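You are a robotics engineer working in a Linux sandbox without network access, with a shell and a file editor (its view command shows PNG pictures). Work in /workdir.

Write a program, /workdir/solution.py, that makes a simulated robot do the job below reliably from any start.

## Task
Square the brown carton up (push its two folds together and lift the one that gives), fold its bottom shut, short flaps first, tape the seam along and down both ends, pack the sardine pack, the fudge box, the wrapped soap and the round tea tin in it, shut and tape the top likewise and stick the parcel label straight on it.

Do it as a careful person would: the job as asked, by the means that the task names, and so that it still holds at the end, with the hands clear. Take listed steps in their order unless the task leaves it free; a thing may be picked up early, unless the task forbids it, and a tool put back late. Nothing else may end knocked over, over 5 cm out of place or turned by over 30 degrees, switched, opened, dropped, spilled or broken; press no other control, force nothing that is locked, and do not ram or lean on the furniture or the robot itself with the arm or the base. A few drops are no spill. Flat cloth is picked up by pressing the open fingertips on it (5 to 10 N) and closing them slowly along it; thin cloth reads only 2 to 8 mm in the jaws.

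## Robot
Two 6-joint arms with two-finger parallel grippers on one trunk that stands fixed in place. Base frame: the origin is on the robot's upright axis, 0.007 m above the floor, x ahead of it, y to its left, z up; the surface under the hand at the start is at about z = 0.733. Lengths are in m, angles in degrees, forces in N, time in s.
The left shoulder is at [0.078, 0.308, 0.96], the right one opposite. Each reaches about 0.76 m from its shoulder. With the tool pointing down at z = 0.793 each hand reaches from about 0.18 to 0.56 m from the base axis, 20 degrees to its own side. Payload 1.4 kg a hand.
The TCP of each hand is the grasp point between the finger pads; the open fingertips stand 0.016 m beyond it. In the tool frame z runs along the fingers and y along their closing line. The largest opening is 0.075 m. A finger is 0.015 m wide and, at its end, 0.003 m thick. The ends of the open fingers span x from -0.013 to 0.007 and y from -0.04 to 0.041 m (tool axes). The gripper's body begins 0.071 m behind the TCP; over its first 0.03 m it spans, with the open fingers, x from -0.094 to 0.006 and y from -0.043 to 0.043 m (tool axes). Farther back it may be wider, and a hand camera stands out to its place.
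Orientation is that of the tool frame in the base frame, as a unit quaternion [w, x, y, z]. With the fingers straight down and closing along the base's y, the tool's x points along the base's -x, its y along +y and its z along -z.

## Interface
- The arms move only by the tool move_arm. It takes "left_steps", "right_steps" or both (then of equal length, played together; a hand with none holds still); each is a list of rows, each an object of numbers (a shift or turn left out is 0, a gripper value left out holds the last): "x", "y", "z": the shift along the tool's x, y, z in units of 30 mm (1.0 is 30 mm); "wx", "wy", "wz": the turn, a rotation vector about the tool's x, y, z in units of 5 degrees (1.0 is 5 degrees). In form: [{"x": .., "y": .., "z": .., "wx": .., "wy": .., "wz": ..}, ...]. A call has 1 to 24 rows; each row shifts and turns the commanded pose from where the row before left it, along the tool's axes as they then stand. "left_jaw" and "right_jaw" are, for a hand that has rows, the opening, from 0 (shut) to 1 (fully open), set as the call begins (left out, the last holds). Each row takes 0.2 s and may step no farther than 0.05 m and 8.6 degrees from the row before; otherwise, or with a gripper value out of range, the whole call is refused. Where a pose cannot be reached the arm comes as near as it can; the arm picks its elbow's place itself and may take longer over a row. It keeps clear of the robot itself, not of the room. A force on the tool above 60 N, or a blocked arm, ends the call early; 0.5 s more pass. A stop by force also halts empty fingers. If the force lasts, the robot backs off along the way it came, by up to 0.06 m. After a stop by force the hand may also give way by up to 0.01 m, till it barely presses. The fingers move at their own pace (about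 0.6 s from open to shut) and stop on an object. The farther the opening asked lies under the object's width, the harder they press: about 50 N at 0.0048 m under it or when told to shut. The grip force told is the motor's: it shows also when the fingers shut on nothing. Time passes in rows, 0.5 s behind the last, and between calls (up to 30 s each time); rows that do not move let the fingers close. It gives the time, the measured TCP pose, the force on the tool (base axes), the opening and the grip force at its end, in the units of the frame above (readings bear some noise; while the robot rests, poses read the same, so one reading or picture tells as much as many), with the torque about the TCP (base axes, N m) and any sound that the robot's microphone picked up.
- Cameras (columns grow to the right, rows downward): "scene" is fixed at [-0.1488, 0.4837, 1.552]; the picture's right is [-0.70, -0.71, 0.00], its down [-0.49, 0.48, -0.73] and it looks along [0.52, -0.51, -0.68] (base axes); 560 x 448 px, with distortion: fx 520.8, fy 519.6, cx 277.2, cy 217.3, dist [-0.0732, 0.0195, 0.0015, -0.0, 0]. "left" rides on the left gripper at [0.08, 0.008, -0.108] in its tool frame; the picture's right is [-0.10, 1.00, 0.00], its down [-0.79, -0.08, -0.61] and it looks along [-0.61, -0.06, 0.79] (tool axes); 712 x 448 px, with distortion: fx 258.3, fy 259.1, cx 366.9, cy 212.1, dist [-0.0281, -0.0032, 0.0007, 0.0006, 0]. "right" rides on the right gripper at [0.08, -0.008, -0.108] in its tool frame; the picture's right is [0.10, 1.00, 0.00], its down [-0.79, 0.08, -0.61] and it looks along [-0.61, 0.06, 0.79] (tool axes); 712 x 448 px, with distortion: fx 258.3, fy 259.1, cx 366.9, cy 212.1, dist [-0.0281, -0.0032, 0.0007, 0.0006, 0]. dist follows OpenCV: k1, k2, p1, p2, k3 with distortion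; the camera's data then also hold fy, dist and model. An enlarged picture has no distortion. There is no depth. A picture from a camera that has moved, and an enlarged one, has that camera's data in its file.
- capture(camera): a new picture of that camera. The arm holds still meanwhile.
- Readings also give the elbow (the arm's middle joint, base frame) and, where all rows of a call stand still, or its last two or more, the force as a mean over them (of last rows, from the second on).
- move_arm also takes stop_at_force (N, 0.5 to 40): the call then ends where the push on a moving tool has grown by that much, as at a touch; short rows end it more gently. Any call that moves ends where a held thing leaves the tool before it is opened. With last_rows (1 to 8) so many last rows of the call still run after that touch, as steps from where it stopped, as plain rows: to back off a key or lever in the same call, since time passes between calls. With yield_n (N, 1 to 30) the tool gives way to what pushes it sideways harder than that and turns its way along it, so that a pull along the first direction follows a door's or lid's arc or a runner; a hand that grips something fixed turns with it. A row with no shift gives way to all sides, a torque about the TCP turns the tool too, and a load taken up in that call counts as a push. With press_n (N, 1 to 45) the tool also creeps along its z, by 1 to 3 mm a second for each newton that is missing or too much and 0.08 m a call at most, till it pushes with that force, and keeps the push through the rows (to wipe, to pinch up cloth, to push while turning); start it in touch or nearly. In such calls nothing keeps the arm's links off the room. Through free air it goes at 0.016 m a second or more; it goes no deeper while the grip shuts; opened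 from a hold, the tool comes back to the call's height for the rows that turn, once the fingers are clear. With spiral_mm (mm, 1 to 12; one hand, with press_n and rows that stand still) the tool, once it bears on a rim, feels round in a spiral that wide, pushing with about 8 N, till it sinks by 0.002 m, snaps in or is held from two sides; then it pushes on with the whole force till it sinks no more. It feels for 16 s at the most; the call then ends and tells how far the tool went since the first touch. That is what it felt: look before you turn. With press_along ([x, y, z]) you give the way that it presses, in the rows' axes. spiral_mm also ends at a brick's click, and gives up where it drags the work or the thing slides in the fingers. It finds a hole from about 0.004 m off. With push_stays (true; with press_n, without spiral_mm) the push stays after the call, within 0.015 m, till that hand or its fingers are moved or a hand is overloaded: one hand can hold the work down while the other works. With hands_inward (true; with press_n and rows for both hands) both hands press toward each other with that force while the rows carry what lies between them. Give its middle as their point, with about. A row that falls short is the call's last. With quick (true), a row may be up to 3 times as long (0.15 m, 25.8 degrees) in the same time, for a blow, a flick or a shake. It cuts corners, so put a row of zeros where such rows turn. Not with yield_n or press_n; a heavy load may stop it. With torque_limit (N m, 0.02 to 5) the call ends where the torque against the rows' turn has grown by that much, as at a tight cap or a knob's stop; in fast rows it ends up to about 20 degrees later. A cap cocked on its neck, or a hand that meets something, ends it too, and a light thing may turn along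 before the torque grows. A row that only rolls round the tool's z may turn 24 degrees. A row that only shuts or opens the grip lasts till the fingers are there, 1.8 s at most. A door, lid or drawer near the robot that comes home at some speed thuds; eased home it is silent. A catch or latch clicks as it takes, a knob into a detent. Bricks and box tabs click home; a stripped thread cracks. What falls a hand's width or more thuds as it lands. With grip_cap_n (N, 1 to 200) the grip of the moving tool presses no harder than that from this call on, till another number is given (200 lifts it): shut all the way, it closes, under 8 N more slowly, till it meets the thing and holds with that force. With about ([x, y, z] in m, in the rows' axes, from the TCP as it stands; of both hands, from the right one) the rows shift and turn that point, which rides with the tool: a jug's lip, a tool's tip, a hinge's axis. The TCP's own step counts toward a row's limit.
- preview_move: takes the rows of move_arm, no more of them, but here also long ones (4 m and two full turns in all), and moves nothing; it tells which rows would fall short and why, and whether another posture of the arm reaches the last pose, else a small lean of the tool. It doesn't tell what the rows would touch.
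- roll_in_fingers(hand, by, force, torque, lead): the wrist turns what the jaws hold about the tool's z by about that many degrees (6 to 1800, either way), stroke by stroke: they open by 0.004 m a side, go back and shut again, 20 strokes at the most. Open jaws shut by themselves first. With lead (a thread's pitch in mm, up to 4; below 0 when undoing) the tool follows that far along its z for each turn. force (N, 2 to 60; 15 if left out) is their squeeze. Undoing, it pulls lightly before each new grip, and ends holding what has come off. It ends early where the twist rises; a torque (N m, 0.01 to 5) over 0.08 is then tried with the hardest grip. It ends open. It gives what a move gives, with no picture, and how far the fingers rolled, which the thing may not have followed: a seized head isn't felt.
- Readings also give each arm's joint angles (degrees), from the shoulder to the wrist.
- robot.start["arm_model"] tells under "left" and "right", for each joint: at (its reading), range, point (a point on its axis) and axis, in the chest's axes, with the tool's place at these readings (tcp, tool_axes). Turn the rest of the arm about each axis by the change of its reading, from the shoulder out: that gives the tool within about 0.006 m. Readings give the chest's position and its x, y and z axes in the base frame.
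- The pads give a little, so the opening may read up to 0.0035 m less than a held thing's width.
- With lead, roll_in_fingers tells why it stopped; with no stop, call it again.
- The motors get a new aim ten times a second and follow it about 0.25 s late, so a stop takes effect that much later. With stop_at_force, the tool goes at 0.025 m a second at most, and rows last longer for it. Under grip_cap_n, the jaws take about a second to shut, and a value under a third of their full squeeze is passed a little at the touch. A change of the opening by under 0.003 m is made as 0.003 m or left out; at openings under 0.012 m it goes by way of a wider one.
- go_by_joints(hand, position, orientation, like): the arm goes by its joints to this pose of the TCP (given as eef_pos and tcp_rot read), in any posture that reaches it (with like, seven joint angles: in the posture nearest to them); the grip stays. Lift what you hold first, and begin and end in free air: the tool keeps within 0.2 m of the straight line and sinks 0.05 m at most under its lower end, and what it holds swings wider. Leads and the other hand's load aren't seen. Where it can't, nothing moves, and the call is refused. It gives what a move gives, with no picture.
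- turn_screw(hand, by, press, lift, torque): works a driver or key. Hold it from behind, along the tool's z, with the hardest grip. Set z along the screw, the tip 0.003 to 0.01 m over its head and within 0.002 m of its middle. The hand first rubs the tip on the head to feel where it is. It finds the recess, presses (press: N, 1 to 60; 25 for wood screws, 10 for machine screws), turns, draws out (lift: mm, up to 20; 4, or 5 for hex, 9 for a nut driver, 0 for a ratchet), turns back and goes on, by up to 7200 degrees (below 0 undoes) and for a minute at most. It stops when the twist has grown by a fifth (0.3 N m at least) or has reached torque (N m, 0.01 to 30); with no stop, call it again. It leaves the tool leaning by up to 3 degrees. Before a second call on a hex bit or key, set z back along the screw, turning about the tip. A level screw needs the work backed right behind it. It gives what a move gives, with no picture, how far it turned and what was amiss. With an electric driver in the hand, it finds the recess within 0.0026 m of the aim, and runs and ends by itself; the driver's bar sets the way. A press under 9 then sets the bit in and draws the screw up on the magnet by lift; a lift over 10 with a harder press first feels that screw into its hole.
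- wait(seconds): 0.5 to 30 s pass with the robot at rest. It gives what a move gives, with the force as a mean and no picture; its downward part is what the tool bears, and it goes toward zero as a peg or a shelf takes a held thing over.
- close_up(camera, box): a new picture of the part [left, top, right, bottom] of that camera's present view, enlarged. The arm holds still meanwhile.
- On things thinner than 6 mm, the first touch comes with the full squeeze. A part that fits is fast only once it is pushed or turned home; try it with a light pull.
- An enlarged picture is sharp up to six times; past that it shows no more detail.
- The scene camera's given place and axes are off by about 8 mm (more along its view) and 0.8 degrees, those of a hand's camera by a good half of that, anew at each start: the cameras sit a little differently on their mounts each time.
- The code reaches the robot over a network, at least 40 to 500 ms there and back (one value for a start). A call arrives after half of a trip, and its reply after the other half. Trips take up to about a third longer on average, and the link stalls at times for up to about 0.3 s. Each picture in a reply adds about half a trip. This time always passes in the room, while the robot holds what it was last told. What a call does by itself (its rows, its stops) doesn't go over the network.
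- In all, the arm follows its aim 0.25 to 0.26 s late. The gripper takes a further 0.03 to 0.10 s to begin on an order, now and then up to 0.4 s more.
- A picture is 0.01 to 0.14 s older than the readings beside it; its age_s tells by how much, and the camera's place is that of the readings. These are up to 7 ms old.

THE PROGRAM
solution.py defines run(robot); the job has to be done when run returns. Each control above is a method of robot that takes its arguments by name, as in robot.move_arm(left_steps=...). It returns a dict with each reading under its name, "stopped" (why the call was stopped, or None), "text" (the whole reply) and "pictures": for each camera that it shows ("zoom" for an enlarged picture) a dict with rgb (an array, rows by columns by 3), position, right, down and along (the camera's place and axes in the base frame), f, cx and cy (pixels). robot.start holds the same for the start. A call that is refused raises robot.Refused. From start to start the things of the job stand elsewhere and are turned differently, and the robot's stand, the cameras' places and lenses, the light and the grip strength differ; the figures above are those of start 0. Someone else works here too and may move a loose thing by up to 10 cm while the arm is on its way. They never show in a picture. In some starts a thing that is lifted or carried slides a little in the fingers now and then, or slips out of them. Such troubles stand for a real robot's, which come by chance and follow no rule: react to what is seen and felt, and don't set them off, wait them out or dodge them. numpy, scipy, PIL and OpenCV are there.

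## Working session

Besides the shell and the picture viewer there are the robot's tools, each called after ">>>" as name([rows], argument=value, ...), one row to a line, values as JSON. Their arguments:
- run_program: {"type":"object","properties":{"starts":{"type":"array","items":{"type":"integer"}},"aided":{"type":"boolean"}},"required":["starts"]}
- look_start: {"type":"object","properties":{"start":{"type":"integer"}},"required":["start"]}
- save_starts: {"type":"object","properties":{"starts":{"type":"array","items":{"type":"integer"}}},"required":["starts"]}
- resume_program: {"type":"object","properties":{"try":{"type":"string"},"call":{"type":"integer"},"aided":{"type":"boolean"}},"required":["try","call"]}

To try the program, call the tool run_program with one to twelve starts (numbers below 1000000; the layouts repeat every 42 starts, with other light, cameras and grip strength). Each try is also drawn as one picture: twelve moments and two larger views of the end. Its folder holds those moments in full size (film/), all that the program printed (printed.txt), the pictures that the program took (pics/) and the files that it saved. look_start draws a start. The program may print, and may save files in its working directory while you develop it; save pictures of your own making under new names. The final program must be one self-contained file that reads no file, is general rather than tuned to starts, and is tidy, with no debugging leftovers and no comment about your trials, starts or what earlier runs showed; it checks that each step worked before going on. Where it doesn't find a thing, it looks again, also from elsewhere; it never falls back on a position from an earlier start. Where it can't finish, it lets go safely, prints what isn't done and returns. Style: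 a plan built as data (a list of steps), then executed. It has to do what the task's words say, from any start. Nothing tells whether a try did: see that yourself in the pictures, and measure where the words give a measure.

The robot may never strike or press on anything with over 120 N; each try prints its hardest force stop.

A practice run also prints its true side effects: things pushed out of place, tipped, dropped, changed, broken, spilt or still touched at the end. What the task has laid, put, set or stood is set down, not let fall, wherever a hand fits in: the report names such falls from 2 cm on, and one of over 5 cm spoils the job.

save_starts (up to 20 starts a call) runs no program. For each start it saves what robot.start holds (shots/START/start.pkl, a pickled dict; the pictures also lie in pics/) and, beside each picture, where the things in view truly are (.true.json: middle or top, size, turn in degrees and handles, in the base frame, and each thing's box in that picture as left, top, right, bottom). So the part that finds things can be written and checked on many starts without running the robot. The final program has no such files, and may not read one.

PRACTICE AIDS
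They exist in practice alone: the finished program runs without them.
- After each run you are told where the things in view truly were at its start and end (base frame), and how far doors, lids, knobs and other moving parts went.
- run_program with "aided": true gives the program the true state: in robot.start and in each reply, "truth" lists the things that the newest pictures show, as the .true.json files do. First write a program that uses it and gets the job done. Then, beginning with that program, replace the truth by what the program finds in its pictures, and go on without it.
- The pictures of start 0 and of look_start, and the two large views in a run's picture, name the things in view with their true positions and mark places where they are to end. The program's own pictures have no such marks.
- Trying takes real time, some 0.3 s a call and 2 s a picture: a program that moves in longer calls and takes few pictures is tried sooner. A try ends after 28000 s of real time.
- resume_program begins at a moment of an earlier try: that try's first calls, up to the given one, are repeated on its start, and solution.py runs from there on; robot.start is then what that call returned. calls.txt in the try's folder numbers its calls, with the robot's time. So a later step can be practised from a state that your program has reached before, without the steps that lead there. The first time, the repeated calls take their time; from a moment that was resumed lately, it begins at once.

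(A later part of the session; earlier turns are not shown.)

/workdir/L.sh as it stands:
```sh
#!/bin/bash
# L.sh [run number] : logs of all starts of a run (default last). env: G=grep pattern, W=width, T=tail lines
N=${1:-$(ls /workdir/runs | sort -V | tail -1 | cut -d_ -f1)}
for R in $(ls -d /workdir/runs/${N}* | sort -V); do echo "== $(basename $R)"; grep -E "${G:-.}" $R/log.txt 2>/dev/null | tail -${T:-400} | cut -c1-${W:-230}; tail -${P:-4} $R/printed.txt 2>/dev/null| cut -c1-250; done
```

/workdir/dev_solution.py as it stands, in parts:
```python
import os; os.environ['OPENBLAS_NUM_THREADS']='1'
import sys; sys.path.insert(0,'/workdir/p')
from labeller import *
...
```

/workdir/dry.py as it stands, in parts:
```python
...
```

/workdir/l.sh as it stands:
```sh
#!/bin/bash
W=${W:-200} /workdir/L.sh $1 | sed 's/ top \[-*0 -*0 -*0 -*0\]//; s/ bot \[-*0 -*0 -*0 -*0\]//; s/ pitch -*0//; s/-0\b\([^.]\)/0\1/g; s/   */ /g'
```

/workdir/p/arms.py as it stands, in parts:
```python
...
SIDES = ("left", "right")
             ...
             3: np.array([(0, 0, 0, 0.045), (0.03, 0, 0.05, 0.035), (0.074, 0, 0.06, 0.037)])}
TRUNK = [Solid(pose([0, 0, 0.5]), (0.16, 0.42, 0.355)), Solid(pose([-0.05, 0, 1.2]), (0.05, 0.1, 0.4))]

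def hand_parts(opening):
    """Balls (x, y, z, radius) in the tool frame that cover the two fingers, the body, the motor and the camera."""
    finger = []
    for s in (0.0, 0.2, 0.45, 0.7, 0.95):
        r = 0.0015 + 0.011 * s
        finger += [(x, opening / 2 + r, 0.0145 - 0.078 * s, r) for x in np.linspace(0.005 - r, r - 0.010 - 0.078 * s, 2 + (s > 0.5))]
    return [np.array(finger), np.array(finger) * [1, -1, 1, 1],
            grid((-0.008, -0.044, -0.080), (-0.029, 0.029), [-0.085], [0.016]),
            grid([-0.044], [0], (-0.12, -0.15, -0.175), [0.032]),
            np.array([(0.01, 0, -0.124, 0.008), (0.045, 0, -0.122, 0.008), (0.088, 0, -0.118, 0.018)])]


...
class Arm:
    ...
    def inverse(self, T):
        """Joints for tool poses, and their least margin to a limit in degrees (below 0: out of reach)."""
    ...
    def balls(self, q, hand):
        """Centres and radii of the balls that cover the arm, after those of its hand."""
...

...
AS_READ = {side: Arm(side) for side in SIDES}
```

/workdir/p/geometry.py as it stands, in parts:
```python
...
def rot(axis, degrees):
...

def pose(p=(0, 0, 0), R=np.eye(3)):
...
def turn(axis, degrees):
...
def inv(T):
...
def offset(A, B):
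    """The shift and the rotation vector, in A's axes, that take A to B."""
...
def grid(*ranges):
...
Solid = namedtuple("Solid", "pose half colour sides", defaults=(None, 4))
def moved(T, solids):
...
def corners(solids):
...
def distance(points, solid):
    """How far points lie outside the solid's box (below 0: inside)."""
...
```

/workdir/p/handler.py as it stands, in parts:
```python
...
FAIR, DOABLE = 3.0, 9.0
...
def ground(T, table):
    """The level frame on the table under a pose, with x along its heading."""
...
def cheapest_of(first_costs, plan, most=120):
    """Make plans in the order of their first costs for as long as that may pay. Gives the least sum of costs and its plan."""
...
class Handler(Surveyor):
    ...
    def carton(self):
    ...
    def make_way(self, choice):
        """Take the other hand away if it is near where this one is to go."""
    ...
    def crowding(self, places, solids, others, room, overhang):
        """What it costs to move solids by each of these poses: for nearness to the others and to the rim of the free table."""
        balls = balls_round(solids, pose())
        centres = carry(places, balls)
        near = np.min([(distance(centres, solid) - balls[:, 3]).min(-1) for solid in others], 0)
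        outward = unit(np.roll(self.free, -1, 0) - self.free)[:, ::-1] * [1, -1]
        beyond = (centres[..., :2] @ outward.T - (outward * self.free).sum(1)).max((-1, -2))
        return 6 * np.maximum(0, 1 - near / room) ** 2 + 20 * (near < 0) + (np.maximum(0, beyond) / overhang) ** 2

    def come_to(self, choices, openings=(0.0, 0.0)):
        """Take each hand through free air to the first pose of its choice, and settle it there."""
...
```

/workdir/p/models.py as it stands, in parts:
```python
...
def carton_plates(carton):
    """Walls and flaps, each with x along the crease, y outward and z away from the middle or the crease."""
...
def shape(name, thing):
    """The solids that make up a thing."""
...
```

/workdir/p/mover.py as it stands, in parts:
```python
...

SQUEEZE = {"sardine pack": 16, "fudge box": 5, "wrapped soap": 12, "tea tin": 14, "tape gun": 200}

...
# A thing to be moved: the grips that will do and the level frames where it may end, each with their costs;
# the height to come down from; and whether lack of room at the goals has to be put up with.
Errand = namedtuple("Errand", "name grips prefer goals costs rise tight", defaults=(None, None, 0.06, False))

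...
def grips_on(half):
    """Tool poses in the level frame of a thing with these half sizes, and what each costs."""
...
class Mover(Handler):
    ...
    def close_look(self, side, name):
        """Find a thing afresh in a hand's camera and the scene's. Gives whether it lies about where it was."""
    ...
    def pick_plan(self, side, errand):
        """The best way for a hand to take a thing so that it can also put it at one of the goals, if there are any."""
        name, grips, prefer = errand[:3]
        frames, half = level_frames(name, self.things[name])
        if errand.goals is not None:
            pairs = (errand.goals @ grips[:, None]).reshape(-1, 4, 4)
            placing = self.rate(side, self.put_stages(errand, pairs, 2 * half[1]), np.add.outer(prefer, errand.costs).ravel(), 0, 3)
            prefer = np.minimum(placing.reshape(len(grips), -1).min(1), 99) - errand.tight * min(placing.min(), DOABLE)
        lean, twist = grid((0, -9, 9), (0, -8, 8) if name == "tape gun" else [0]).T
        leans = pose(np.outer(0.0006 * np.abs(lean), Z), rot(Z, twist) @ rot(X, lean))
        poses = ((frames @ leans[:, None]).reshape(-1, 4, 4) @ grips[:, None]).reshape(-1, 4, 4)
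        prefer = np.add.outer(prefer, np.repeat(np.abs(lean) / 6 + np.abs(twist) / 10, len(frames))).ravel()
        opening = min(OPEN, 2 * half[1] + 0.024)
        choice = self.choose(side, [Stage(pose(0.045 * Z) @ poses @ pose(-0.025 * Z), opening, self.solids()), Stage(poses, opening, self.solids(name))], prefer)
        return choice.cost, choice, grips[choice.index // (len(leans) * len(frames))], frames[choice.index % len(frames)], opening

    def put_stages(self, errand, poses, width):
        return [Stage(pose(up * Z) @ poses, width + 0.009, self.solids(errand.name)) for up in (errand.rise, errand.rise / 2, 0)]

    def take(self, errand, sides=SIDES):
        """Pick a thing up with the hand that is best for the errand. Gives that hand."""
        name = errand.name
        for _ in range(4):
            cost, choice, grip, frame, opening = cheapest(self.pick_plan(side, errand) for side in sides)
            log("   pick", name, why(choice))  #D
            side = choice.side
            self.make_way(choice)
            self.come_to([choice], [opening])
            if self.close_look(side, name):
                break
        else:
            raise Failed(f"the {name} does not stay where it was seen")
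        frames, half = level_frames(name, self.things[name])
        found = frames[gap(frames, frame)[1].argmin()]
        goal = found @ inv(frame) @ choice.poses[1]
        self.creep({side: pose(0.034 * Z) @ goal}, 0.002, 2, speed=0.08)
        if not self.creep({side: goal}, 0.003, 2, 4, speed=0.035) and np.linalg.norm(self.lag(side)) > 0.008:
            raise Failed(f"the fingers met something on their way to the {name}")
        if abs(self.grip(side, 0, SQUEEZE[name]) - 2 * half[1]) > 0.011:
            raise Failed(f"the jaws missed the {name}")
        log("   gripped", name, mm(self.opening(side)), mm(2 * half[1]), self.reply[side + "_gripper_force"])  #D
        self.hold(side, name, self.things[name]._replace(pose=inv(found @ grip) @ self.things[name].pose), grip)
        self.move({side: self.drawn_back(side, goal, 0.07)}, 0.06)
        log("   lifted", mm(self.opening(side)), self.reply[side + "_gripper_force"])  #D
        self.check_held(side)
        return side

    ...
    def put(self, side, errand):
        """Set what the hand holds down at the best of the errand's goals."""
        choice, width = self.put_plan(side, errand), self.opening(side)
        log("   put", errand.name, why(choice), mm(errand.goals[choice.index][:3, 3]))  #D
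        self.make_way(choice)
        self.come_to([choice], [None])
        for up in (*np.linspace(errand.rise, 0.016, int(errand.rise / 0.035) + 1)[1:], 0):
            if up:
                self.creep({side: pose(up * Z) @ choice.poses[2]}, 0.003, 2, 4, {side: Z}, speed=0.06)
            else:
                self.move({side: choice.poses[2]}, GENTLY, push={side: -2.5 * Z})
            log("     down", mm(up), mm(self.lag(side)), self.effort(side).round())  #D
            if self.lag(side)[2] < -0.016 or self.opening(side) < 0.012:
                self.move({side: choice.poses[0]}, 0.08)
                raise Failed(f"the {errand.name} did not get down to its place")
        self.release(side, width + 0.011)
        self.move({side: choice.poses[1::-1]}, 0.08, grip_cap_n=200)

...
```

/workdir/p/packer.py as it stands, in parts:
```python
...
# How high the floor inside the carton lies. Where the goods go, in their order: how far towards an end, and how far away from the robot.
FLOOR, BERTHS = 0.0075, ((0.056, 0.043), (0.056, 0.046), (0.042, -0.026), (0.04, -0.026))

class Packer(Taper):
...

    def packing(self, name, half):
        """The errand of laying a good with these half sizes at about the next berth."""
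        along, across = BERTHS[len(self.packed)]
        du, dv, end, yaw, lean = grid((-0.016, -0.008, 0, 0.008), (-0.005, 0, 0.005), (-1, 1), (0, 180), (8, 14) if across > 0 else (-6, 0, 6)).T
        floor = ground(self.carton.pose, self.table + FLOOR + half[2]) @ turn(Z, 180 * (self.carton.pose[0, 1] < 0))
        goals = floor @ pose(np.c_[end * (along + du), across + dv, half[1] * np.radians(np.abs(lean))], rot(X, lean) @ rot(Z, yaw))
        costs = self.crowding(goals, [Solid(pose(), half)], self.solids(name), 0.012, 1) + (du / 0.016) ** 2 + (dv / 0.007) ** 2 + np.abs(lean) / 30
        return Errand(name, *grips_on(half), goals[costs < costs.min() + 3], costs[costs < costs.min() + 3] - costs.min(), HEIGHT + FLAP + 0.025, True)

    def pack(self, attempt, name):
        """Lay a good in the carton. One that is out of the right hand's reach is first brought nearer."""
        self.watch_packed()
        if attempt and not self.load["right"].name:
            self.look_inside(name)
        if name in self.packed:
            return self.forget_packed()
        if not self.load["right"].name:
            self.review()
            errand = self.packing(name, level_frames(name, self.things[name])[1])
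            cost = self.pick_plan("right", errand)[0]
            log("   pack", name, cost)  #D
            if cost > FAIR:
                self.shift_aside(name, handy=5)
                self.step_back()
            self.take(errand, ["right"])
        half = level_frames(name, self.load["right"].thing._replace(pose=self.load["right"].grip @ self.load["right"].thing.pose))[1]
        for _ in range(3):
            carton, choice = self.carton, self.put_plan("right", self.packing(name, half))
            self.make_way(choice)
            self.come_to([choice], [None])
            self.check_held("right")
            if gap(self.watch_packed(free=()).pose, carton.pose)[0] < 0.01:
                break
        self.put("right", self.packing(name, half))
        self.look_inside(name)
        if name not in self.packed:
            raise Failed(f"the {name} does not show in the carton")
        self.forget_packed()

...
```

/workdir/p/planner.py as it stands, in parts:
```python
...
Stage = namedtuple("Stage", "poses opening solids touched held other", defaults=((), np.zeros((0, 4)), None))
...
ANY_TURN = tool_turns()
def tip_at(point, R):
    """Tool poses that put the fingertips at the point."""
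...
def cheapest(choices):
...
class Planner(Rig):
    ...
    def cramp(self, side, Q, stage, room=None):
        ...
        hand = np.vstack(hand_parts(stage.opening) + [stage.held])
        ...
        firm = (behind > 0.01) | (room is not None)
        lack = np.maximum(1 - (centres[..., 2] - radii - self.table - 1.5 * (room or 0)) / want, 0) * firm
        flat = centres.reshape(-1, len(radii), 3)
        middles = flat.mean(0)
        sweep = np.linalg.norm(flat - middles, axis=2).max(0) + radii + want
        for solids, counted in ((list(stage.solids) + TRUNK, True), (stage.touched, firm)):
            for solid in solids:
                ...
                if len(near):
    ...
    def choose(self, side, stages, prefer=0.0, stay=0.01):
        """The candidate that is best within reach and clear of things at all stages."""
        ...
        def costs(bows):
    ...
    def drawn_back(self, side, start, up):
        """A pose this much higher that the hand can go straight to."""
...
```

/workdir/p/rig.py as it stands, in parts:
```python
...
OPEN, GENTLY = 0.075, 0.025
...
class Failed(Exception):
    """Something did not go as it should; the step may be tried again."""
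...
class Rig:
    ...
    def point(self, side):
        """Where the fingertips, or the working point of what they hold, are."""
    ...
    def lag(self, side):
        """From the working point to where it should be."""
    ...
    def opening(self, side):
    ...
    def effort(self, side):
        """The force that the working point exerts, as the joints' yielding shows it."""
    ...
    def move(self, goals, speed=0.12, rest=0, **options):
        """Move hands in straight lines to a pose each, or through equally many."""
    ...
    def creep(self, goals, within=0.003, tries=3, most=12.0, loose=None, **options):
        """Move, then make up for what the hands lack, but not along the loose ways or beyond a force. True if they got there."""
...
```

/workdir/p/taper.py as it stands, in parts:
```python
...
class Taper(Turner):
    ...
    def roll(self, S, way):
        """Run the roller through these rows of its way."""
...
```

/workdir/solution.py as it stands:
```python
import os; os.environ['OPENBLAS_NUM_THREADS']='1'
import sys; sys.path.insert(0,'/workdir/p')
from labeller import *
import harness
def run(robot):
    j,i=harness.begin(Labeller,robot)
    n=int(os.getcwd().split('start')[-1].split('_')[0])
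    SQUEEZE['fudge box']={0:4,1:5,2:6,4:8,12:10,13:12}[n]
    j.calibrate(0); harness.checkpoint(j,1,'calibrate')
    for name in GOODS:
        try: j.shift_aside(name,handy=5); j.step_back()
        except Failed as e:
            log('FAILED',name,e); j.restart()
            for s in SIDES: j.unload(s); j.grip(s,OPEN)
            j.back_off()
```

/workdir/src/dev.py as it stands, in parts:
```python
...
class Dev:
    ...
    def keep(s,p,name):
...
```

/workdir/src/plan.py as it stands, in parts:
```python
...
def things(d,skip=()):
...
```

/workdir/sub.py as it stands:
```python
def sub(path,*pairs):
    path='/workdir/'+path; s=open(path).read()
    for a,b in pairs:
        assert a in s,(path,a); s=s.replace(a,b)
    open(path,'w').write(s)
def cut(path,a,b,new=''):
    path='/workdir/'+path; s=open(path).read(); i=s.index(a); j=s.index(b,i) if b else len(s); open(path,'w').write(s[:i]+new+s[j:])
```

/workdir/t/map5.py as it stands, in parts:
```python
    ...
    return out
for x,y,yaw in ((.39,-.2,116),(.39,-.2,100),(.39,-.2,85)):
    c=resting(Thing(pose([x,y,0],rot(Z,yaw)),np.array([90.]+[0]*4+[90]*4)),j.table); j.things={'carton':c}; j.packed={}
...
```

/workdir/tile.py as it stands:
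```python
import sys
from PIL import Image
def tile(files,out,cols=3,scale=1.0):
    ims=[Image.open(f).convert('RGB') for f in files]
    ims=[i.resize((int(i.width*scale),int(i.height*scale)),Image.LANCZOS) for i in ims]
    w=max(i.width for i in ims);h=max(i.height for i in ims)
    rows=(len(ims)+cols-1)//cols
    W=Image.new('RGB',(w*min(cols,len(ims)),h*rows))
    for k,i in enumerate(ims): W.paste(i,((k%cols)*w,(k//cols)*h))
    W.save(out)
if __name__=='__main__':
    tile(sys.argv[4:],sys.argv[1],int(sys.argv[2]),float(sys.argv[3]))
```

```bash
cd /workdir; grep -h "out of reach" runs/*/log.txt runs/*/printed.txt | cut -c1-260 | sort | uniq | tail -8
cat > t/body.py <<'E'
from dry import *
import glob
for run,n,side in (('075_start0',57,'left'),('075_start2',85,'right')):
    d=pickle.load(open(f'/workdir/runs/{run}/shot{n:03d}.pkl','rb')); r=d['last']
    T=pose(r[side+'_eef_pos'],Rotation.from_quat(np.roll(r[side+'_tcp_rot'],-1)).as_matrix()); print(T.round(2))
E
cd t; python3 body.py; cd ..; python3 tile.py v/a.png 2 1 runs/075_start0/film/02* runs/075_start2/film/05*
```

```text
57   call move_arm None (right hand out of reach, approached as far as the arm can: row 7 (row 7: the arm would meet the robot's body; short by 0.007 m and 2.0 degrees))
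57 FAILED a pose was out of reach
58   call move_arm None (left hand out of reach, approached as far as the arm can: row 1 (row 1: the arm would meet the robot's body; short by 0.016 m and 0.0 degrees))
58 FAILED sardine pack a pose was out of reach
91   call move_arm None (right hand out of reach, approached as far as the arm can: row 1 (row 1: the arm would meet the robot's body; short by 0.004 m and 1.0 degrees))
91 FAILED fudge box a pose was out of reach
dict_keys(['stopped', 'text', 'time', 'left_eef_pos', 'left_tcp_rot', 'left_contact_force', 'left_moment', 'left_grip_width', 'left_gripper_force', 'left_joint angles', 'left_elbow', 'right_eef_pos', 'right_tcp_rot', 'right_contact_force', 'right_moment', 'rig
right hand out of reach, approached as far as the arm can: row 1 (row 1: joint 4 at its end (1 is at the shoulder); short by 0.02 m and 0.0 degrees)
[[ 0.04  0.98 -0.19  0.21]
 [ 0.81 -0.15 -0.57  0.18]
 [-0.58 -0.13 -0.8   0.83]
 [ 0.    0.    0.    1.  ]]
[[ 0.85 -0.52  0.01  0.28]
 [-0.52 -0.85  0.04 -0.02]
 [-0.01 -0.03 -1.    0.83]
 [ 0.    0.    0.    1.  ]]
```

View /workdir/v/a.png

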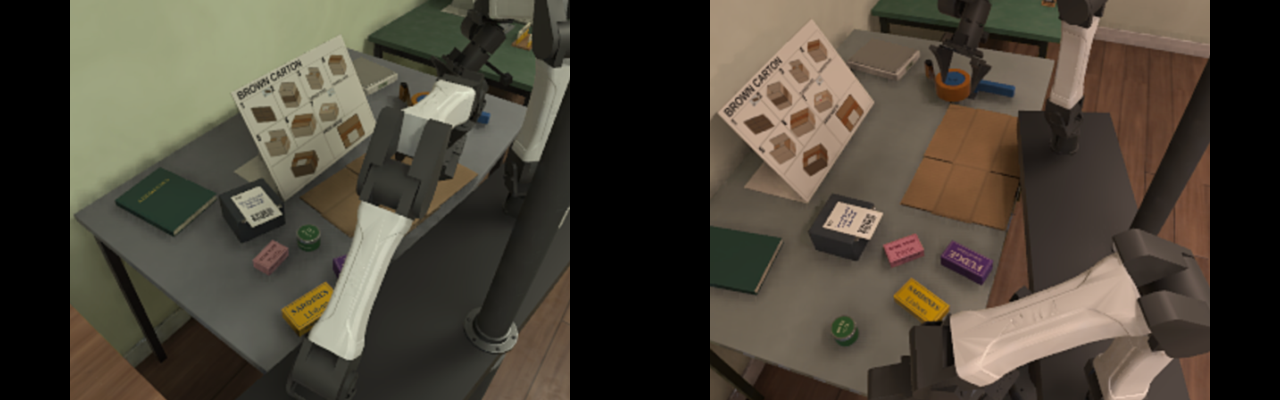

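```bash
cd /workdir && cat > solution.py <<'E'
import os; os.environ['OPENBLAS_NUM_THREADS']='1'
import sys; sys.path.insert(0,'/workdir/p')
from labeller import *
import pickle
def run(robot):
    j=Rig(robot); rng=np.random.default_rng(1); out=[]
    hand=np.vstack(hand_parts(.075))
    for side in SIDES:
        n=0
        while n<220:
            T=pose([rng.uniform(.13,.25),rng.uniform(-.15,.15)+SIGN[side]*.05,rng.uniform(.75,.8)],ANY_TURN[rng.integers(len(ANY_TURN)//2,len(ANY_TURN))])
            q,m=AS_READ[side].inverse(T)
            if m<8: continue
            c,r=AS_READ[side].balls(q,hand); d=(distance(c,TRUNK[0])-r).min()
            if not -.05<d<.025: continue
            c2=(distance(c,Solid(pose([0,0,.85]),(.16,.42,.005)))-r).min()
            if c2<-.01: continue
            row=offset(j.sent[side],T)/np.repeat([.03,math.radians(5)],3)
            t=robot.preview_move(**{side+'_steps':[dict(zip(("x","y","z","wx","wy","wz"),row.tolist()))]})['text']
            out.append((side,T,t,j.opening(side))); n+=1
    pickle.dump(out,open('prev.pkl','wb'))
E
```

```text
(no output)
```

>>> run_program(starts=[2], aided=true)

```text
start 2: the program ran to its end; ended at 118 s after 440 calls; force stops 0; side effects: none; picture: runs/076_start2/film.png
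truly, at the start (base frame, m): brown carton middle [0.299, -0.274, 0.742], turned -106.0 degrees; sardine pack middle [0.385, 0.076, 0.753], turned 143.0 degrees; brown carton inside top [0.256, -0.262, 0.829], turned -106.0 degrees; fudge box middle [0.291, -0.024, 0.759], turned -29.0 degrees; wrapped soap middle [0.435, -0.055, 0.754], turned -154.0 degrees; round tea tin middle [0.533, 0.146, 0.761], turned 78.0 degrees; parcel label middle [0.547, -0.093, 0.816], turned -105.0 degrees; brown carton front top flap middle [0.389, -0.3, 0.742], turned to 0.0 degrees (shut 90.0, open 0.0); brown carton left wall middle [0.309, -0.24, 0.749], turned to 2.0 degrees (shut 90.0, open 0.0); brown carton left top flap middle [0.395, -0.265, 0.749], turned to 0.0 degrees (shut 90.0, open 0.0); brown carton back wall middle [0.252, -0.437, 0.752], turned to 178.0 degrees (shut 90.0, open 0.0); brown carton back top flap middle [0.342, -0.463, 0.752], turned to 0.0 degrees (shut 90.0, open 0.0); brown carton front bottom flap middle [0.209, -0.248, 0.742], turned to 0.0 degrees (shut 90.0, open 0.0); brown carton left bottom flap middle [0.222, -0.215, 0.749], turned to 0.0 degrees (shut 90.0, open 0.0); brown carton back bottom flap middle [0.161, -0.411, 0.752], turned to 0.0 degrees (shut 90.0, open 0.0); blue tape gun middle [0.307, -0.659, 0.77], turned -17.0 degrees
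truly, at the end (base frame, m): brown carton middle [0.299, -0.274, 0.742], turned -106.0 degrees; sardine pack middle [0.385, 0.076, 0.753], turned 143.0 degrees; brown carton inside top [0.256, -0.262, 0.829], turned -106.0 degrees; fudge box middle [0.291, -0.024, 0.759], turned -29.0 degrees; wrapped soap middle [0.435, -0.055, 0.754], turned -154.0 degrees; round tea tin middle [0.533, 0.146, 0.761], turned 78.0 degrees; parcel label middle [0.547, -0.093, 0.816], turned -105.0 degrees; brown carton front top flap middle [0.389, -0.3, 0.742], turned to 0.0 degrees (shut 90.0, open 0.0); brown carton left wall middle [0.309, -0.24, 0.749], turned to 2.0 degrees (shut 90.0, open 0.0); brown carton left top flap middle [0.395, -0.265, 0.749], turned to 0.0 degrees (shut 90.0, open 0.0); brown carton back wall middle [0.252, -0.437, 0.752], turned to 178.0 degrees (shut 90.0, open 0.0); brown carton back top flap middle [0.342, -0.463, 0.752], turned to 0.0 degrees (shut 90.0, open 0.0); brown carton front bottom flap middle [0.209, -0.248, 0.742], turned to 0.0 degrees (shut 90.0, open 0.0); brown carton left bottom flap middle [0.222, -0.215, 0.749], turned to 0.0 degrees (shut 90.0, open 0.0); brown carton back bottom flap middle [0.161, -0.411, 0.752], turned to 0.0 degrees (shut 90.0, open 0.0); blue tape gun middle [0.307, -0.659, 0.77], turned -17.0 degrees
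truly, parts that move: brown carton front top flap turns from 90 (shut) to 0 (open) degrees: 0 at the start, 0 to 0 on the way, 0 at the end; brown carton left wall turns from 90 (shut) to 0 (open) degrees: 2 at the start, 2 to 2 on the way, 2 at the end; brown carton left top flap turns from 90 (shut) to 0 (open) degrees: 0 at the start, 0 to 0 on the way, 0 at the end; brown carton back wall turns from 90 (shut) to 0 (open) degrees: 178 at the start, 178 to 178 on the way, 178 at the end; brown carton back top flap turns from 90 (shut) to 0 (open) degrees: 0 at the start, 0 to 0 on the way, 0 at the end; brown carton front bottom flap turns from 90 (shut) to 0 (open) degrees: 0 at the start, 0 to 0 on the way, 0 at the end; brown carton left bottom flap turns from 90 (shut) to 0 (open) degrees: 0 at the start, 0 to 0 on the way, 0 at the end; brown carton back bottom flap turns from 90 (shut) to 0 (open) degrees: 0 at the start, 0 to 0 on the way, 0 at the end
```

```bash
cd /workdir/t && cat > body.py <<'E'
from dry import *
import collections,re
D=pickle.load(open('/workdir/runs/076_start2/prev.pkl','rb'))
print(collections.Counter(re.sub('[0-9.]+','#',t)[:150] for _,_,t,_ in D).most_common(6))
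hand=np.vstack(hand_parts(.075)); bad=np.array(['body' in t for _,_,t,_ in D]); keep=np.array(['body' in t or 'short' not in t for _,_,t,_ in D])
C=np.array([AS_READ[s].balls(AS_READ[s].inverse(T)[0],hand)[0] for s,T,_,_ in D]); r=AS_READ['left'].balls(np.zeros(6),hand)[1]
res=[]
for x,lo,hi in grid(np.arange(.13,.181,.005),(.3,.72,.74,.76,.78,.79,.8,.81,.82,.83,.84),(.845,.855,.865)):
    d=(distance(C,Solid(pose([0,0,(lo+hi)/2]),(x,.42,(hi-lo)/2)))-r).min(1)
    for m in (0,.005,.01,.015,.02): res.append((((d<m)!=bad)[keep].sum(),round(x,3),lo,hi,m))
print(bad.sum(),keep.sum(),np.array(sorted(res)[:12]))
_,x,lo,hi,m=min(res); dd=(distance(C,Solid(pose([0,0,(lo+hi)/2]),(x,.42,(hi-lo)/2)))-r); d=dd.min(1)
for i in np.flatnonzero(((d<m)!=bad)&keep&(abs(d-m)>.003)): k=dd[i].argmin(); print(bad[i],mm(d[i]-m),mm(hand[k]) if k<len(hand) else k,mm(C[i,k]))
E
python3 body.py | head -50
```

```text
[('every row is in reach', 153), ("right hand would fall short: row # (row #: the arm would meet the robot's body; short by # m and # degrees; no clear posture reaches the last pose fro", 145), ("left hand would fall short: row # (row #: the arm would meet the robot's body; short by # m and # degrees; no clear posture reaches the last pose from", 137), ("left hand would fall short: row # (row #: the arm would meet the robot's body; short by # m and # degrees; another posture of the arm reaches the last", 4), ("right hand would fall short: row # (row #: the arm would meet the robot's body; short by # m and # degrees; another posture of the arm reaches the las", 1)]
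287 440 [[23.     0.155  0.79   0.845  0.01 ]
 [25.     0.15   0.79   0.845  0.015]
 [26.     0.16   0.8    0.845  0.01 ]
 [26.     0.165  0.78   0.855  0.   ]
 [26.     0.165  0.79   0.855  0.   ]
 [27.     0.16   0.79   0.855  0.005]
 [28.     0.15   0.8    0.845  0.015]
 [28.     0.155  0.81   0.845  0.015]
 [28.     0.16   0.81   0.845  0.01 ]
 [29.     0.155  0.8    0.845  0.01 ]
 [29.     0.155  0.8    0.845  0.015]
 [31.     0.17   0.8    0.855  0.   ]]
True 5.0 [  88.    0. -118.   18.] [106. 179. 878.]
True 7.0 [-72. -49. -60.  12.] [184.  -5. 828.]
True 4.0 [-72. -49. -60.  12.] [181. -22. 834.]
True 5.0 [ -7. -49. -60.  12.] [182. -55. 829.]
True 5.0 [  88.    0. -118.   18.] [124. 253. 878.]
False -3.0 [  88.    0. -118.   18.] [179. 274. 785.]
False -7.0 [  88.    0. -118.   18.] [ 176. -302.  822.]
True 5.0 [  45.    0. -122.    8.] [173.   7. 859.]
True 4.0 [-72.  49. -60.  12.] [181.   3. 826.]
True 10.0 [-72.  49. -60.  12.] [187.  29. 841.]
False -4.0 [  88.    0. -118.   18.] [179. -66. 846.]
```

```bash
cd /workdir && grep -n "TRUNK" p/*.py | cut -c1-170; python3 - <<'E'
from sub import *
sub('p/arms.py',("Solid(pose([0, 0, 0.5]), (0.16, 0.42, 0.355))","Solid(pose([0, 0, 0.82]), (0.165, 0.42, 0.036))"))
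sub('p/planner.py',
('''        lack = np.maximum(1 - (centres[..., 2] - radii - self.table - 1.5 * (room or 0)) / want, 0) * firm
''','''        lack = np.maximum(1 - (centres[..., 2] - radii - self.table - 1.5 * (room or 0)) / want, 0) * firm
        as_read = AS_READ[side].balls(Q - self.arms[side].offsets, hand)[0]
        lack = np.maximum(lack, 1.2 - (np.min([distance(as_read, solid) for solid in TRUNK], 0) - radii) / 0.024)
'''),("((list(stage.solids) + TRUNK, True), (stage.touched, firm))","((stage.solids, True), (stage.touched, firm))"))
sub('p/handler.py',("20 * (near < 0)","20 * (near < 0) + 5 * (near < room / 4)"))
sub('p/mover.py',('"fudge box": 5','"fudge box": 8'),
('''    def take(self, errand, sides=SIDES):
        """Pick a thing up with the hand that is best for the errand. Gives that hand."""
        name = errand.name
        for _ in range(4):
            cost, choice, grip, frame, opening = cheapest(self.pick_plan(side, errand) for side in sides)
            log("   pick", name, why(choice))  #D
''','''    def push_free(self, name):
        """Push a good that the jaws cannot get round to where there is more room."""
        solids, ways = shape(name, self.things[name]), rot(Z, np.arange(0, 360, 20)) @ X

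        def plan(n):
            line = [*solids[0].pose[:2, 3], self.table + 0.013] - np.outer(np.arange(0, 0.09, 0.002), ways[n])
            behind = tip_at(line[(distance(line, solids[0]) > 0.014).argmax()], ANY_TURN)
            stages = [Stage(pose(0.02 * Z) @ behind @ pose(-0.03 * Z), 0, self.solids()), Stage(behind, 0, self.solids()),
                      Stage(pose(0.064 * ways[n]) @ behind, 0, self.solids(name))]
            choice = cheapest(self.choose(side, stages, 1 + ANY_TURN[:, 2, 2]) for side in SIDES)
            return choice.cost, choice

        choice = cheapest_of(self.crowding(pose(0.05 * ways), solids, self.solids(name), 0.055, 0.03), plan, 8)[1]
        log("   push", name, why(choice), mm(choice.poses[2][:3, 3] - choice.poses[1][:3, 3]))  #D
        self.make_way(choice)
        self.come_to([choice])
        self.creep({choice.side: choice.poses[1]}, 0.004, 2, 4, speed=0.04)
        self.move({choice.side: choice.poses[2]}, GENTLY)
        self.move({choice.side: self.drawn_back(choice.side, choice.poses[2], 0.07)}, 0.06)
        self.close_look(choice.side, name)

    def take(self, errand, sides=SIDES):
        """Pick a thing up with the hand that is best for the errand. Gives that hand."""
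        name = errand.name
        for left in range(5)[::-1]:
            cost, choice, grip, frame, opening = cheapest(self.pick_plan(side, errand) for side in sides)
            log("   pick", name, why(choice))  #D
            if cost > 1.5 * FAIR and sides == SIDES and left > 2:
                self.push_free(name)
                continue
'''),
('''            raise Failed(f"the fingers met something on their way to the {name}")''','''            log("   lag", mm(self.lag(side)), self.effort(side).round(), mm(self.point(side) - self.table * Z))  #D
            raise Failed(f"the fingers met something on their way to the {name}")'''))
E
cp dev_solution.py solution.py
```

```text
p/arms.py:26:TRUNK = [Solid(pose([0, 0, 0.5]), (0.16, 0.42, 0.355)), Solid(pose([-0.05, 0, 1.2]), (0.05, 0.1, 0.4))]
p/harness.py:41:    P,o,w,inner=outline(view,eye,solids,TRUNK[:1],0.008)
p/planner.py:75:        for solids, counted in ((list(stage.solids) + TRUNK, True), (stage.touched, firm)):
p/survey.py:17:        return TRUNK[:1] + self.solids(*but)
```

>>> resume_program(try="073_start3", call=564, aided=true)

```text
start 3: the program ran to its end; ended at 884 s after 69 calls; force stops 0; side effects: gift fudge broken; gift sardines is still touched; picture: runs/077_start3/film.png
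truly, at the start (base frame, m): brown carton middle [0.308, -0.283, 0.743], turned -82.0 degrees; sardine pack middle [0.36, 0.131, 0.754], turned 136.0 degrees; brown carton inside top [0.264, -0.289, 0.83], turned -82.0 degrees; fudge box middle [0.373, -0.08, 0.759], turned -121.0 degrees; wrapped soap middle [0.287, -0.016, 0.755], turned 72.0 degrees; round tea tin middle [0.508, 0.089, 0.76], turned -80.0 degrees; parcel label middle [0.537, -0.078, 0.816], turned -112.0 degrees; brown carton left bottom flap middle [0.214, -0.26, 0.75], turned to 0.0 degrees (shut 90.0, open 0.0); brown carton front bottom flap middle [0.215, -0.295, 0.743], turned to 0.0 degrees (shut 90.0, open 0.0); brown carton left wall middle [0.303, -0.248, 0.75], turned to 2.0 degrees (shut 90.0, open 0.0); brown carton back bottom flap middle [0.238, -0.464, 0.753], turned to 0.0 degrees (shut 90.0, open 0.0); brown carton left top flap middle [0.392, -0.236, 0.75], turned to 0.0 degrees (shut 90.0, open 0.0); brown carton back wall middle [0.331, -0.451, 0.753], turned to 178.0 degrees (shut 90.0, open 0.0); brown carton front top flap middle [0.401, -0.27, 0.743], turned to 0.0 degrees (shut 90.0, open 0.0); brown carton right bottom flap middle [0.247, -0.498, 0.746], turned to -0.0 degrees (shut 90.0, open 0.0); brown carton right wall middle [0.336, -0.486, 0.746], turned to 2.0 degrees (shut 90.0, open 0.0)
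truly, at the end (base frame, m): brown carton middle [0.465, -0.174, 0.793], turned -54.0 degrees; sardine pack middle [0.394, -0.153, 0.974], turned -53.0 degrees; brown carton inside top [0.394, -0.225, 0.749], turned -54.0 degrees; fudge box middle [0.349, 0.047, 0.759], turned -44.0 degrees; wrapped soap middle [0.277, -0.001, 0.755], turned 135.0 degrees; round tea tin middle [0.508, 0.089, 0.76], turned -80.0 degrees; parcel label middle [0.537, -0.078, 0.816], turned -112.0 degrees; brown carton front top flap middle [0.464, -0.175, 0.887], turned to 1.2 degrees (shut 90.0, open 0.0); brown carton left top flap middle [0.324, -0.127, 0.883], turned to 1.4 degrees (shut 90.0, open 0.0); brown carton back top flap middle [0.324, -0.275, 0.887], turned to 0.3 degrees (shut 90.0, open 0.0); brown carton right top flap middle [0.465, -0.324, 0.883], turned to -0.0 degrees (shut 90.0, open 0.0); brown carton left wall middle [0.323, -0.126, 0.793], turned to 89.9 degrees (shut 90.0, open 0.0); brown carton back wall middle [0.323, -0.276, 0.793], turned to 90.1 degrees (shut 90.0, open 0.0); brown carton left bottom flap middle [0.348, -0.161, 0.747], turned to 89.9 degrees (shut 90.0, open 0.0); brown carton front bottom flap middle [0.429, -0.2, 0.743], turned to 90.2 degrees (shut 90.0, open 0.0); brown carton right wall middle [0.465, -0.324, 0.793], turned to 89.9 degrees (shut 90.0, open 0.0)
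truly, parts that move: brown carton left bottom flap turns from 90 (shut) to 0 (open) degrees: 0 at the start, 0 to 89.9 on the way, 89.9 at the end; brown carton front bottom flap turns from 90 (shut) to 0 (open) degrees: 0 at the start, 0 to 90.2 on the way, 90.2 at the end; brown carton left wall turns from 90 (shut) to 0 (open) degrees: 2 at the start, 2 to 89.9 on the way, 89.9 at the end; brown carton back bottom flap turns from 90 (shut) to 0 (open) degrees: 0 at the start, 0 to 90.2 on the way, 90.2 at the end; brown carton left top flap turns from 90 (shut) to 0 (open) degrees: 0 at the start, 0 to 14.1 on the way, 1.4 at the end; brown carton back wall turns from 90 (shut) to 0 (open) degrees: 178 at the start, 90.1 to 178 on the way, 90.1 at the end; brown carton front top flap turns from 90 (shut) to 0 (open) degrees: 0 at the start, 0 to 1.2 on the way, 1.2 at the end; brown carton right bottom flap turns from 90 (shut) to 0 (open) degrees: -0 at the start, -0 to 89.9 on the way, 89.9 at the end
```

```bash
cd /workdir && ./l.sh 077 | sed 's/ roll 0//; s/ bot \[90 90 90 90\]//'; cat runs/077_start3/printed.txt
```

```text
== 077_start3
564 begin 07:03:41 (/workdir/runs/073_start3/ck0564.pkl 5.2)
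567 seen carton 0.83/0.83 462 [394 -225 51] yaw 125 c 90 top [1 1 0 0] ERR [1 1 0] -0.8 [0 0 0 0 -1 0 0 0 0]
570 pack sardine pack 4.91
570 pick sardine pack ((right 3.84 margin 10 lack [0 0.2] q [63 61 -43 66 -8 -71]))
575 seen sardine pack 0.82/0.82 109 [362 130 14] 136 ERR [2 -1 2] -0.2 [-0.06]
579 gripped sardine pack 56 52 10.5
580 lifted 56 10.4
583 held sardine pack 0.814 92 [2 0 -2] [0 0 0] (ERR [4 -1 6])
583 put sardine pack ((r 1.7)) [250 -100 754]
587 down 16 [0 -1 1] [0 0 0]
588 down 0 [-1 -2 2] [0 0 -2]
593 seen sardine pack 0.84/0.84 116 [251 -96 12] 45 ERR [-1 2 0] -0.8 [-0.04]
595 pick sardine pack ((right 4.48 margin 43 lack [0.7 0.7] q [46 22 24 45 1 1]))
601 seen sardine pack 0.90/0.90 119 [251 -95 12] 45 ERR [-1 3 0] -1 [-0.03]
605 gripped sardine pack 52 53 10.5
606 lifted 52 10.9
609 held sardine pack 0.881 78 [1 0 -2] [0 -3 0] (ERR [1 2 0])
615 held sardine pack 0.915 73 [0 0 1] [0 1 0] (ERR [1 -1 0])
618 seen carton 0.76/0.76 479 [393 -227 51] yaw 125 c 90 top [2 1 -1 1] ERR [0 0 0] -0.6 [0 0 1 -1 0 0 0 0 0]
618 put sardine pack ((right 5.45 margin 24 lack [0 0.7 1.1] q [13 12 2 64 7 68])) [392 -150 769]
623 down 178 [1 -1 -1] [0 0 0]
624 down 146 [3 1 1] [0 0 1]
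626 down 113 [0 0 2] [0 0 0]
627 down 81 [3 0 2] [1 0 0]
629 down 48 [-2 -1 3] [0 0 0]
631 down 16 [-1 -9 -14] [3 1 -9]
632 down 0 [-1 -12 -26] [5 4 -19]
633 FAILED pack the sardine pack did not get down to its place
```

```bash
cd /workdir && python3 - <<'E'
from sub import *
sub('p/arms.py',("np.array([(0.01, 0, -0.124, 0.008), (0.045, 0, -0.122, 0.008), (0.088, 0, -0.118, 0.018)])","np.vstack([grid((0.005, 0.023, 0.041, 0.059), [0], [-0.122], [0.008]), (0.088, 0, -0.118, 0.018)])"))
sub('p/mover.py',("errand.tight * min","bool(errand.fence) * min"),("and whether lack of room at the goals has to be put up with.","and the solids that hem the hand in there, which has to be put up with."),
("rise tight\", defaults=(None, None, 0.06, False))","rise fence\", defaults=(None, None, 0.06, []))"),
("width + 0.009, self.solids(errand.name))","width + 0.008, self.solids(errand.name) + errand.fence)"),("width + 0.011)","width + 0.009)"),
("if self.lag(side)[2] < -0.016 or","if self.lag(side)[2] < (-0.009 if up else -0.016) or"))
sub('p/packer.py',
("((0.056, 0.043), (0.056, 0.046), (0.042, -0.026), (0.04, -0.026))","((0.057, 0.043), (0.057, 0.046), (0.046, -0.02), (0.036, -0.018))"),
("grid((-0.016, -0.008, 0, 0.008), (-0.005, 0, 0.005), (-1, 1), (0, 180), (8, 14) if across > 0 else (-6, 0, 6)).T","grid((-0.012, -0.006, 0, 0.006), (-0.004, 0, 0.004), (-1, 1), (0, 180), (14, 20) if across > 0 else (-6, -2, 2)).T"),
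("lean)) / 30" if False else "np.abs(lean) / 30","np.abs(lean) / 40"),
("        return Errand(name, *grips_on(half), goals[costs < costs.min() + 3], costs[costs < costs.min() + 3] - costs.min(), HEIGHT + FLAP + 0.025, True)",
"""        fence = [Solid(plate.pose @ pose(0.03 * Y), plate.half + 0.03 * Y) for hinge, plate in carton_plates(self.carton).items() if "bottom" not in hinge]
        fair = costs < costs.min() + 3
        return Errand(name, *grips_on(half), goals[fair], costs[fair] - costs.min(), HEIGHT + FLAP + 0.025, fence)"""),
("self.solids(name), 0.012, 1)","self.solids(name), 0.01, 1)"))
E
sed -i 's/((.39,-.2,116),(.39,-.2,100),(.39,-.2,85))/((.39,-.2,123),(.43,-.2,116),(.39,-.2,104),(.36,-.22,104))/' t/map5.py; cd t; OPENBLAS_NUM_THREADS=1 python3 map5.py | sed "s/np.float64//g; s/[(),']//g; s/ top/T/g"
```

```text
0.39 -0.2 123
   sardine pack 1.1 m41 tilt 24 [-57. -39.] tool [[0.91 -0.14 -0.38] [-0.41 -0.31 -0.86]] []
   fudge box 1.2 m16 tilt 18 [ 57. -42.] tool [[-0.95 -0.11 -0.29] [0.31 -0.33 -0.89]] []
   wrapped soap 3.9 m10 tilt 12 [40. 20.] tool [[-0.98 -0.01 -0.21] [0.21 -0.03 -0.98]] [back 0.6 -72 40 -60 12 leftT 0.6 -80 29 -85 16 backT 0.6 -72 40 -60 12 fudge box 0.8 -1 -35 -21 6]
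   tea tin 11.1 m11 tilt 0 [-30.  22.] tool [[1.0 -0.0 -0.0] [-0.0 -0.03 -1.0]] [back 0.7 -72 -41 -60 12 right 0.7 -80 -29 -85 16 backT 0.5 -72 -41 -60 12 rightT 1.5 arm8 sardine pack 1.5 1 33 -1 4]
0.43 -0.2 116
   sardine pack 1.1 m37 tilt 24 [-57. -39.] tool [[0.91 -0.14 -0.38] [-0.41 -0.31 -0.86]] []
   fudge box 1.1 m20 tilt 24 [ 57. -42.] tool [[-0.91 -0.14 -0.38] [0.41 -0.31 -0.86]] []
   wrapped soap 4.0 m9 tilt 12 [40. 20.] tool [[-0.98 -0.01 -0.21] [0.21 -0.03 -0.98]] [back 0.6 -72 40 -60 12 leftT 0.6 -80 29 -85 16 backT 0.6 -72 40 -60 12 fudge box 0.8 -1 -35 -21 6]
   tea tin 11.4 m9 tilt 0 [-30.  22.] tool [[1.0 -0.0 -0.0] [-0.0 -0.03 -1.0]] [back 0.7 -72 -41 -60 12 right 0.7 -80 -29 -85 16 backT 0.5 -72 -41 -60 12 rightT 1.3 arm8 sardine pack 1.5 1 33 -1 4]
0.39 -0.2 104
   sardine pack 1.1 m35 tilt 24 [ 57. -39.] tool [[-0.91 -0.14 -0.38] [0.41 -0.31 -0.86]] []
   fudge box 1.1 m29 tilt 24 [-57. -42.] tool [[0.91 -0.14 -0.38] [-0.41 -0.31 -0.86]] []
   wrapped soap 3.6 m13 tilt -11 [-40.  20.] tool [[-0.98 0.01 0.21] [-0.21 -0.03 -0.98]] [back 0.5 -7 40 -60 12 rightT 0.6 88 0 -118 18 sardine pack 0.7 -39 -35 -21 6 fudge box 0.7 -1 -35 -21 6]
   tea tin 10.9 m12 tilt 0 [36. 22.] tool [[-1.0 0.0 -0.0] [0.0 -0.03 -1.0]] [left 0.9 -72 41 -60 12 back 0.7 -7 41 -60 12 leftT 1.4 -80 29 -85 16 backT 0.5 -7 41 -60 12 sardine pack 1.5 1 -33 -1 4]
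0.36 -0.22 104
   sardine pack 1.1 m34 tilt 24 [ 57. -39.] tool [[-0.91 -0.14 -0.38] [0.41 -0.31 -0.86]] []
   fudge box 1.1 m32 tilt 24 [-57. -42.] tool [[0.91 -0.14 -0.38] [-0.41 -0.31 -0.86]] []
   wrapped soap 3.5 m15 tilt -11 [-40.  20.] tool [[-0.98 0.01 0.21] [-0.21 -0.03 -0.98]] [back 0.5 -7 40 -60 12 rightT 0.6 88 0 -118 18 sardine pack 0.7 -39 -35 -21 6 fudge box 0.7 -1 -35 -21 6]
   tea tin 10.8 m13 tilt 0 [36. 22.] tool [[-1.0 0.0 -0.0] [0.0 -0.03 -1.0]] [left 0.9 -72 41 -60 12 back 0.7 -7 41 -60 12 leftT 1.4 -80 29 -85 16 backT 0.5 -7 41 -60 12 sardine pack 1.5 1 -33 -1 4]
```

```bash
cd /workdir && python3 - <<'E'
from sub import *
cut('p/packer.py','    def packing(self, name, half):','    def pack(self, attempt, name):','''    def packing(self, name, half):
        """The errand of laying a good with these half sizes at the next berth, or else where there is room, or else on another good."""
        along, across = BERTHS[len(self.packed)]
        floor = ground(self.carton.pose, self.table + FLOOR) @ turn(Z, 180 * (self.carton.pose[0, 1] < 0))
        others = moved(inv(floor), [shape(other, self.things[other])[0] for other in self.packed])
        spots = grid(np.linspace(-0.063, 0.063, 19), (-0.023, -0.017, -0.011, 0.01, 0.028, 0.039, 0.045), [0])
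        spots = np.vstack([spots] + [other.pose[:3, 3] * [1, 1, 2] for other in others])
        costs = np.minimum(((np.abs(spots[:, 0]) - along) / 0.016) ** 2 + ((spots[:, 1] - across) / 0.007) ** 2, 2.5) + 2 * (spots[:, 2] > 0)
        rim = corners([Solid(pose(0.01 * Z), half * [1, 1, 0], None, GOODS[name][2])])
        reach = spots[:, None] + np.vstack([rim, rim * [0.5, 1, 1] * (half[0] > 0.03), rim * [1, 0, 1], grid([0], (-1, 0, 1), [1]) * [0, half[1] + 0.004, 0.01]])
        for other in others:
            costs += (spots[:, 2] == 0) * 4 * np.maximum(0, 1 - distance(reach, other).min(1) / 0.007) ** 2
        lean = 8 + 270 * spots[:, 1]
        goals = floor @ pose(spots + np.outer(half[2] + half[1] * np.radians(lean), Z), rot(X, lean))[costs < costs.min() + 2]
        fence = [Solid(plate.pose @ pose(0.03 * Y), plate.half + 0.03 * Y) for hinge, plate in carton_plates(self.carton).items() if "bottom" not in hinge]
        fence += [other._replace(half=other.half - 0.011) for other in moved(floor, others)]
        return Errand(name, *grips_on(half), np.r_[goals, goals @ turn(Z, 180)], np.tile(costs[costs < costs.min() + 2] - costs.min(), 2), HEIGHT + FLAP + 0.025, fence)

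''')
sub('p/packer.py',("((0.057, 0.043), (0.057, 0.046), (0.046, -0.02), (0.036, -0.018))","((0.057, 0.044), (0.057, 0.046), (0.052, -0.016), (0.022, -0.016))"))
sub('p/mover.py',("self.solids(errand.name) + errand.fence","errand.fence or self.solids(errand.name)"))
E
grep -n "def corners" -A6 p/geometry.py; cd t; OPENBLAS_NUM_THREADS=1 python3 map5.py | sed "s/np.float64//g; s/[(),']//g; s/ top/T/g"
```

```text
109:def corners(solids):
110-    return np.concatenate([apply(s.pose, grid((-1, 1), (-1, 1), (-1, 1)) * s.half) for s in solids])
111-
112-
113-def distance(points, solid):
114-    """How far points lie outside the solid's box (below 0: inside)."""
115-    d = np.abs((points - solid.pose[:3, 3]) @ solid.pose[:3, :3]) - solid.half
0.39 -0.2 123
   sardine pack 1.4 m39 tilt 24 [-56. -39.] tool [[0.91 -0.13 -0.39] [-0.41 -0.29 -0.87]] []
   fudge box 1.3 m16 tilt 18 [ 56. -45.] tool [[-0.95 -0.11 -0.29] [0.31 -0.33 -0.89]] []
   wrapped soap 1.8 m10 tilt 18 [49. 17.] tool [[-0.95 -0.02 -0.31] [0.31 -0.06 -0.95]] [back 0.5 -72 40 -60 12 leftT 0.5 -80 29 -85 16 backT 0.5 -72 40 -60 12 fudge box 0.6 -1 -35 -21 6]
   tea tin 2.0 m17 tilt -11 [-21.  23.] tool [[-0.98 0.01 0.21] [-0.21 -0.03 -0.98]] [back 0.7 -7 41 -60 12 backT 0.5 -7 41 -60 12 sardine pack 1.3 1 -33 -1 4 fudge box 0.7 -39 -36 -21 6 wrapped soap 0.5 -39 -36 -21 6]
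0.43 -0.2 116
   sardine pack 1.4 m35 tilt 24 [-56. -39.] tool [[0.91 -0.13 -0.39] [-0.41 -0.29 -0.87]] []
   fudge box 1.2 m20 tilt 24 [ 56. -45.] tool [[-0.91 -0.14 -0.38] [0.41 -0.31 -0.86]] [front 0.5 -7 -40 -60 12 frontT 0.5 -7 -40 -60 12]
   wrapped soap 1.8 m10 tilt 18 [49. 17.] tool [[-0.95 -0.02 -0.31] [0.31 -0.06 -0.95]] [back 0.5 -72 40 -60 12 leftT 0.5 -80 29 -85 16 backT 0.5 -72 40 -60 12 fudge box 0.6 -1 -35 -21 6]
   tea tin 2.2 m14 tilt -11 [-21.  23.] tool [[-0.98 0.01 0.21] [-0.21 -0.03 -0.98]] [back 0.7 -7 41 -60 12 backT 0.5 -7 41 -60 12 sardine pack 1.3 1 -33 -1 4 fudge box 0.7 -39 -36 -21 6 wrapped soap 0.5 -39 -36 -21 6]
0.39 -0.2 104
   sardine pack 1.4 m29 tilt 24 [-56. -39.] tool [[0.91 -0.13 -0.39] [-0.41 -0.29 -0.87]] []
   fudge box 1.2 m35 tilt 24 [ 56. -45.] tool [[-0.91 -0.14 -0.38] [0.41 -0.31 -0.86]] [front 0.5 -7 -40 -60 12 frontT 0.5 -7 -40 -60 12]
   wrapped soap 1.1 m18 tilt -23 [49. 17.] tool [[0.91 0.02 0.41] [0.41 -0.05 -0.91]] [back 0.5 -7 -40 -60 12 sardine pack 0.7 -39 35 -21 6 fudge box 1.2 -39 35 -21 6]
   tea tin 2.3 m12 tilt -11 [-21.  23.] tool [[-0.98 0.01 0.21] [-0.21 -0.03 -0.98]] [back 0.7 -7 41 -60 12 backT 0.5 -7 41 -60 12 sardine pack 1.3 1 -33 -1 4 fudge box 0.7 -39 -36 -21 6 wrapped soap 0.5 -39 -36 -21 6]
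0.36 -0.22 104
   sardine pack 1.4 m32 tilt 24 [-56. -39.] tool [[0.91 -0.13 -0.39] [-0.41 -0.29 -0.87]] []
   fudge box 1.2 m33 tilt 24 [ 56. -45.] tool [[-0.91 -0.14 -0.38] [0.41 -0.31 -0.86]] [front 0.5 -7 -40 -60 12 frontT 0.5 -7 -40 -60 12]
   wrapped soap 1.1 m17 tilt -23 [49. 17.] tool [[0.91 0.02 0.41] [0.41 -0.05 -0.91]] [back 0.5 -7 -40 -60 12 sardine pack 0.7 -39 35 -21 6 fudge box 1.2 -39 35 -21 6]
   tea tin 2.2 m13 tilt -11 [-21.  23.] tool [[-0.98 0.01 0.21] [-0.21 -0.03 -0.98]] [back 0.7 -7 41 -60 12 backT 0.5 -7 41 -60 12 sardine pack 1.3 1 -33 -1 4 fudge box 0.7 -39 -36 -21 6 wrapped soap 0.5 -39 -36 -21 6]
```

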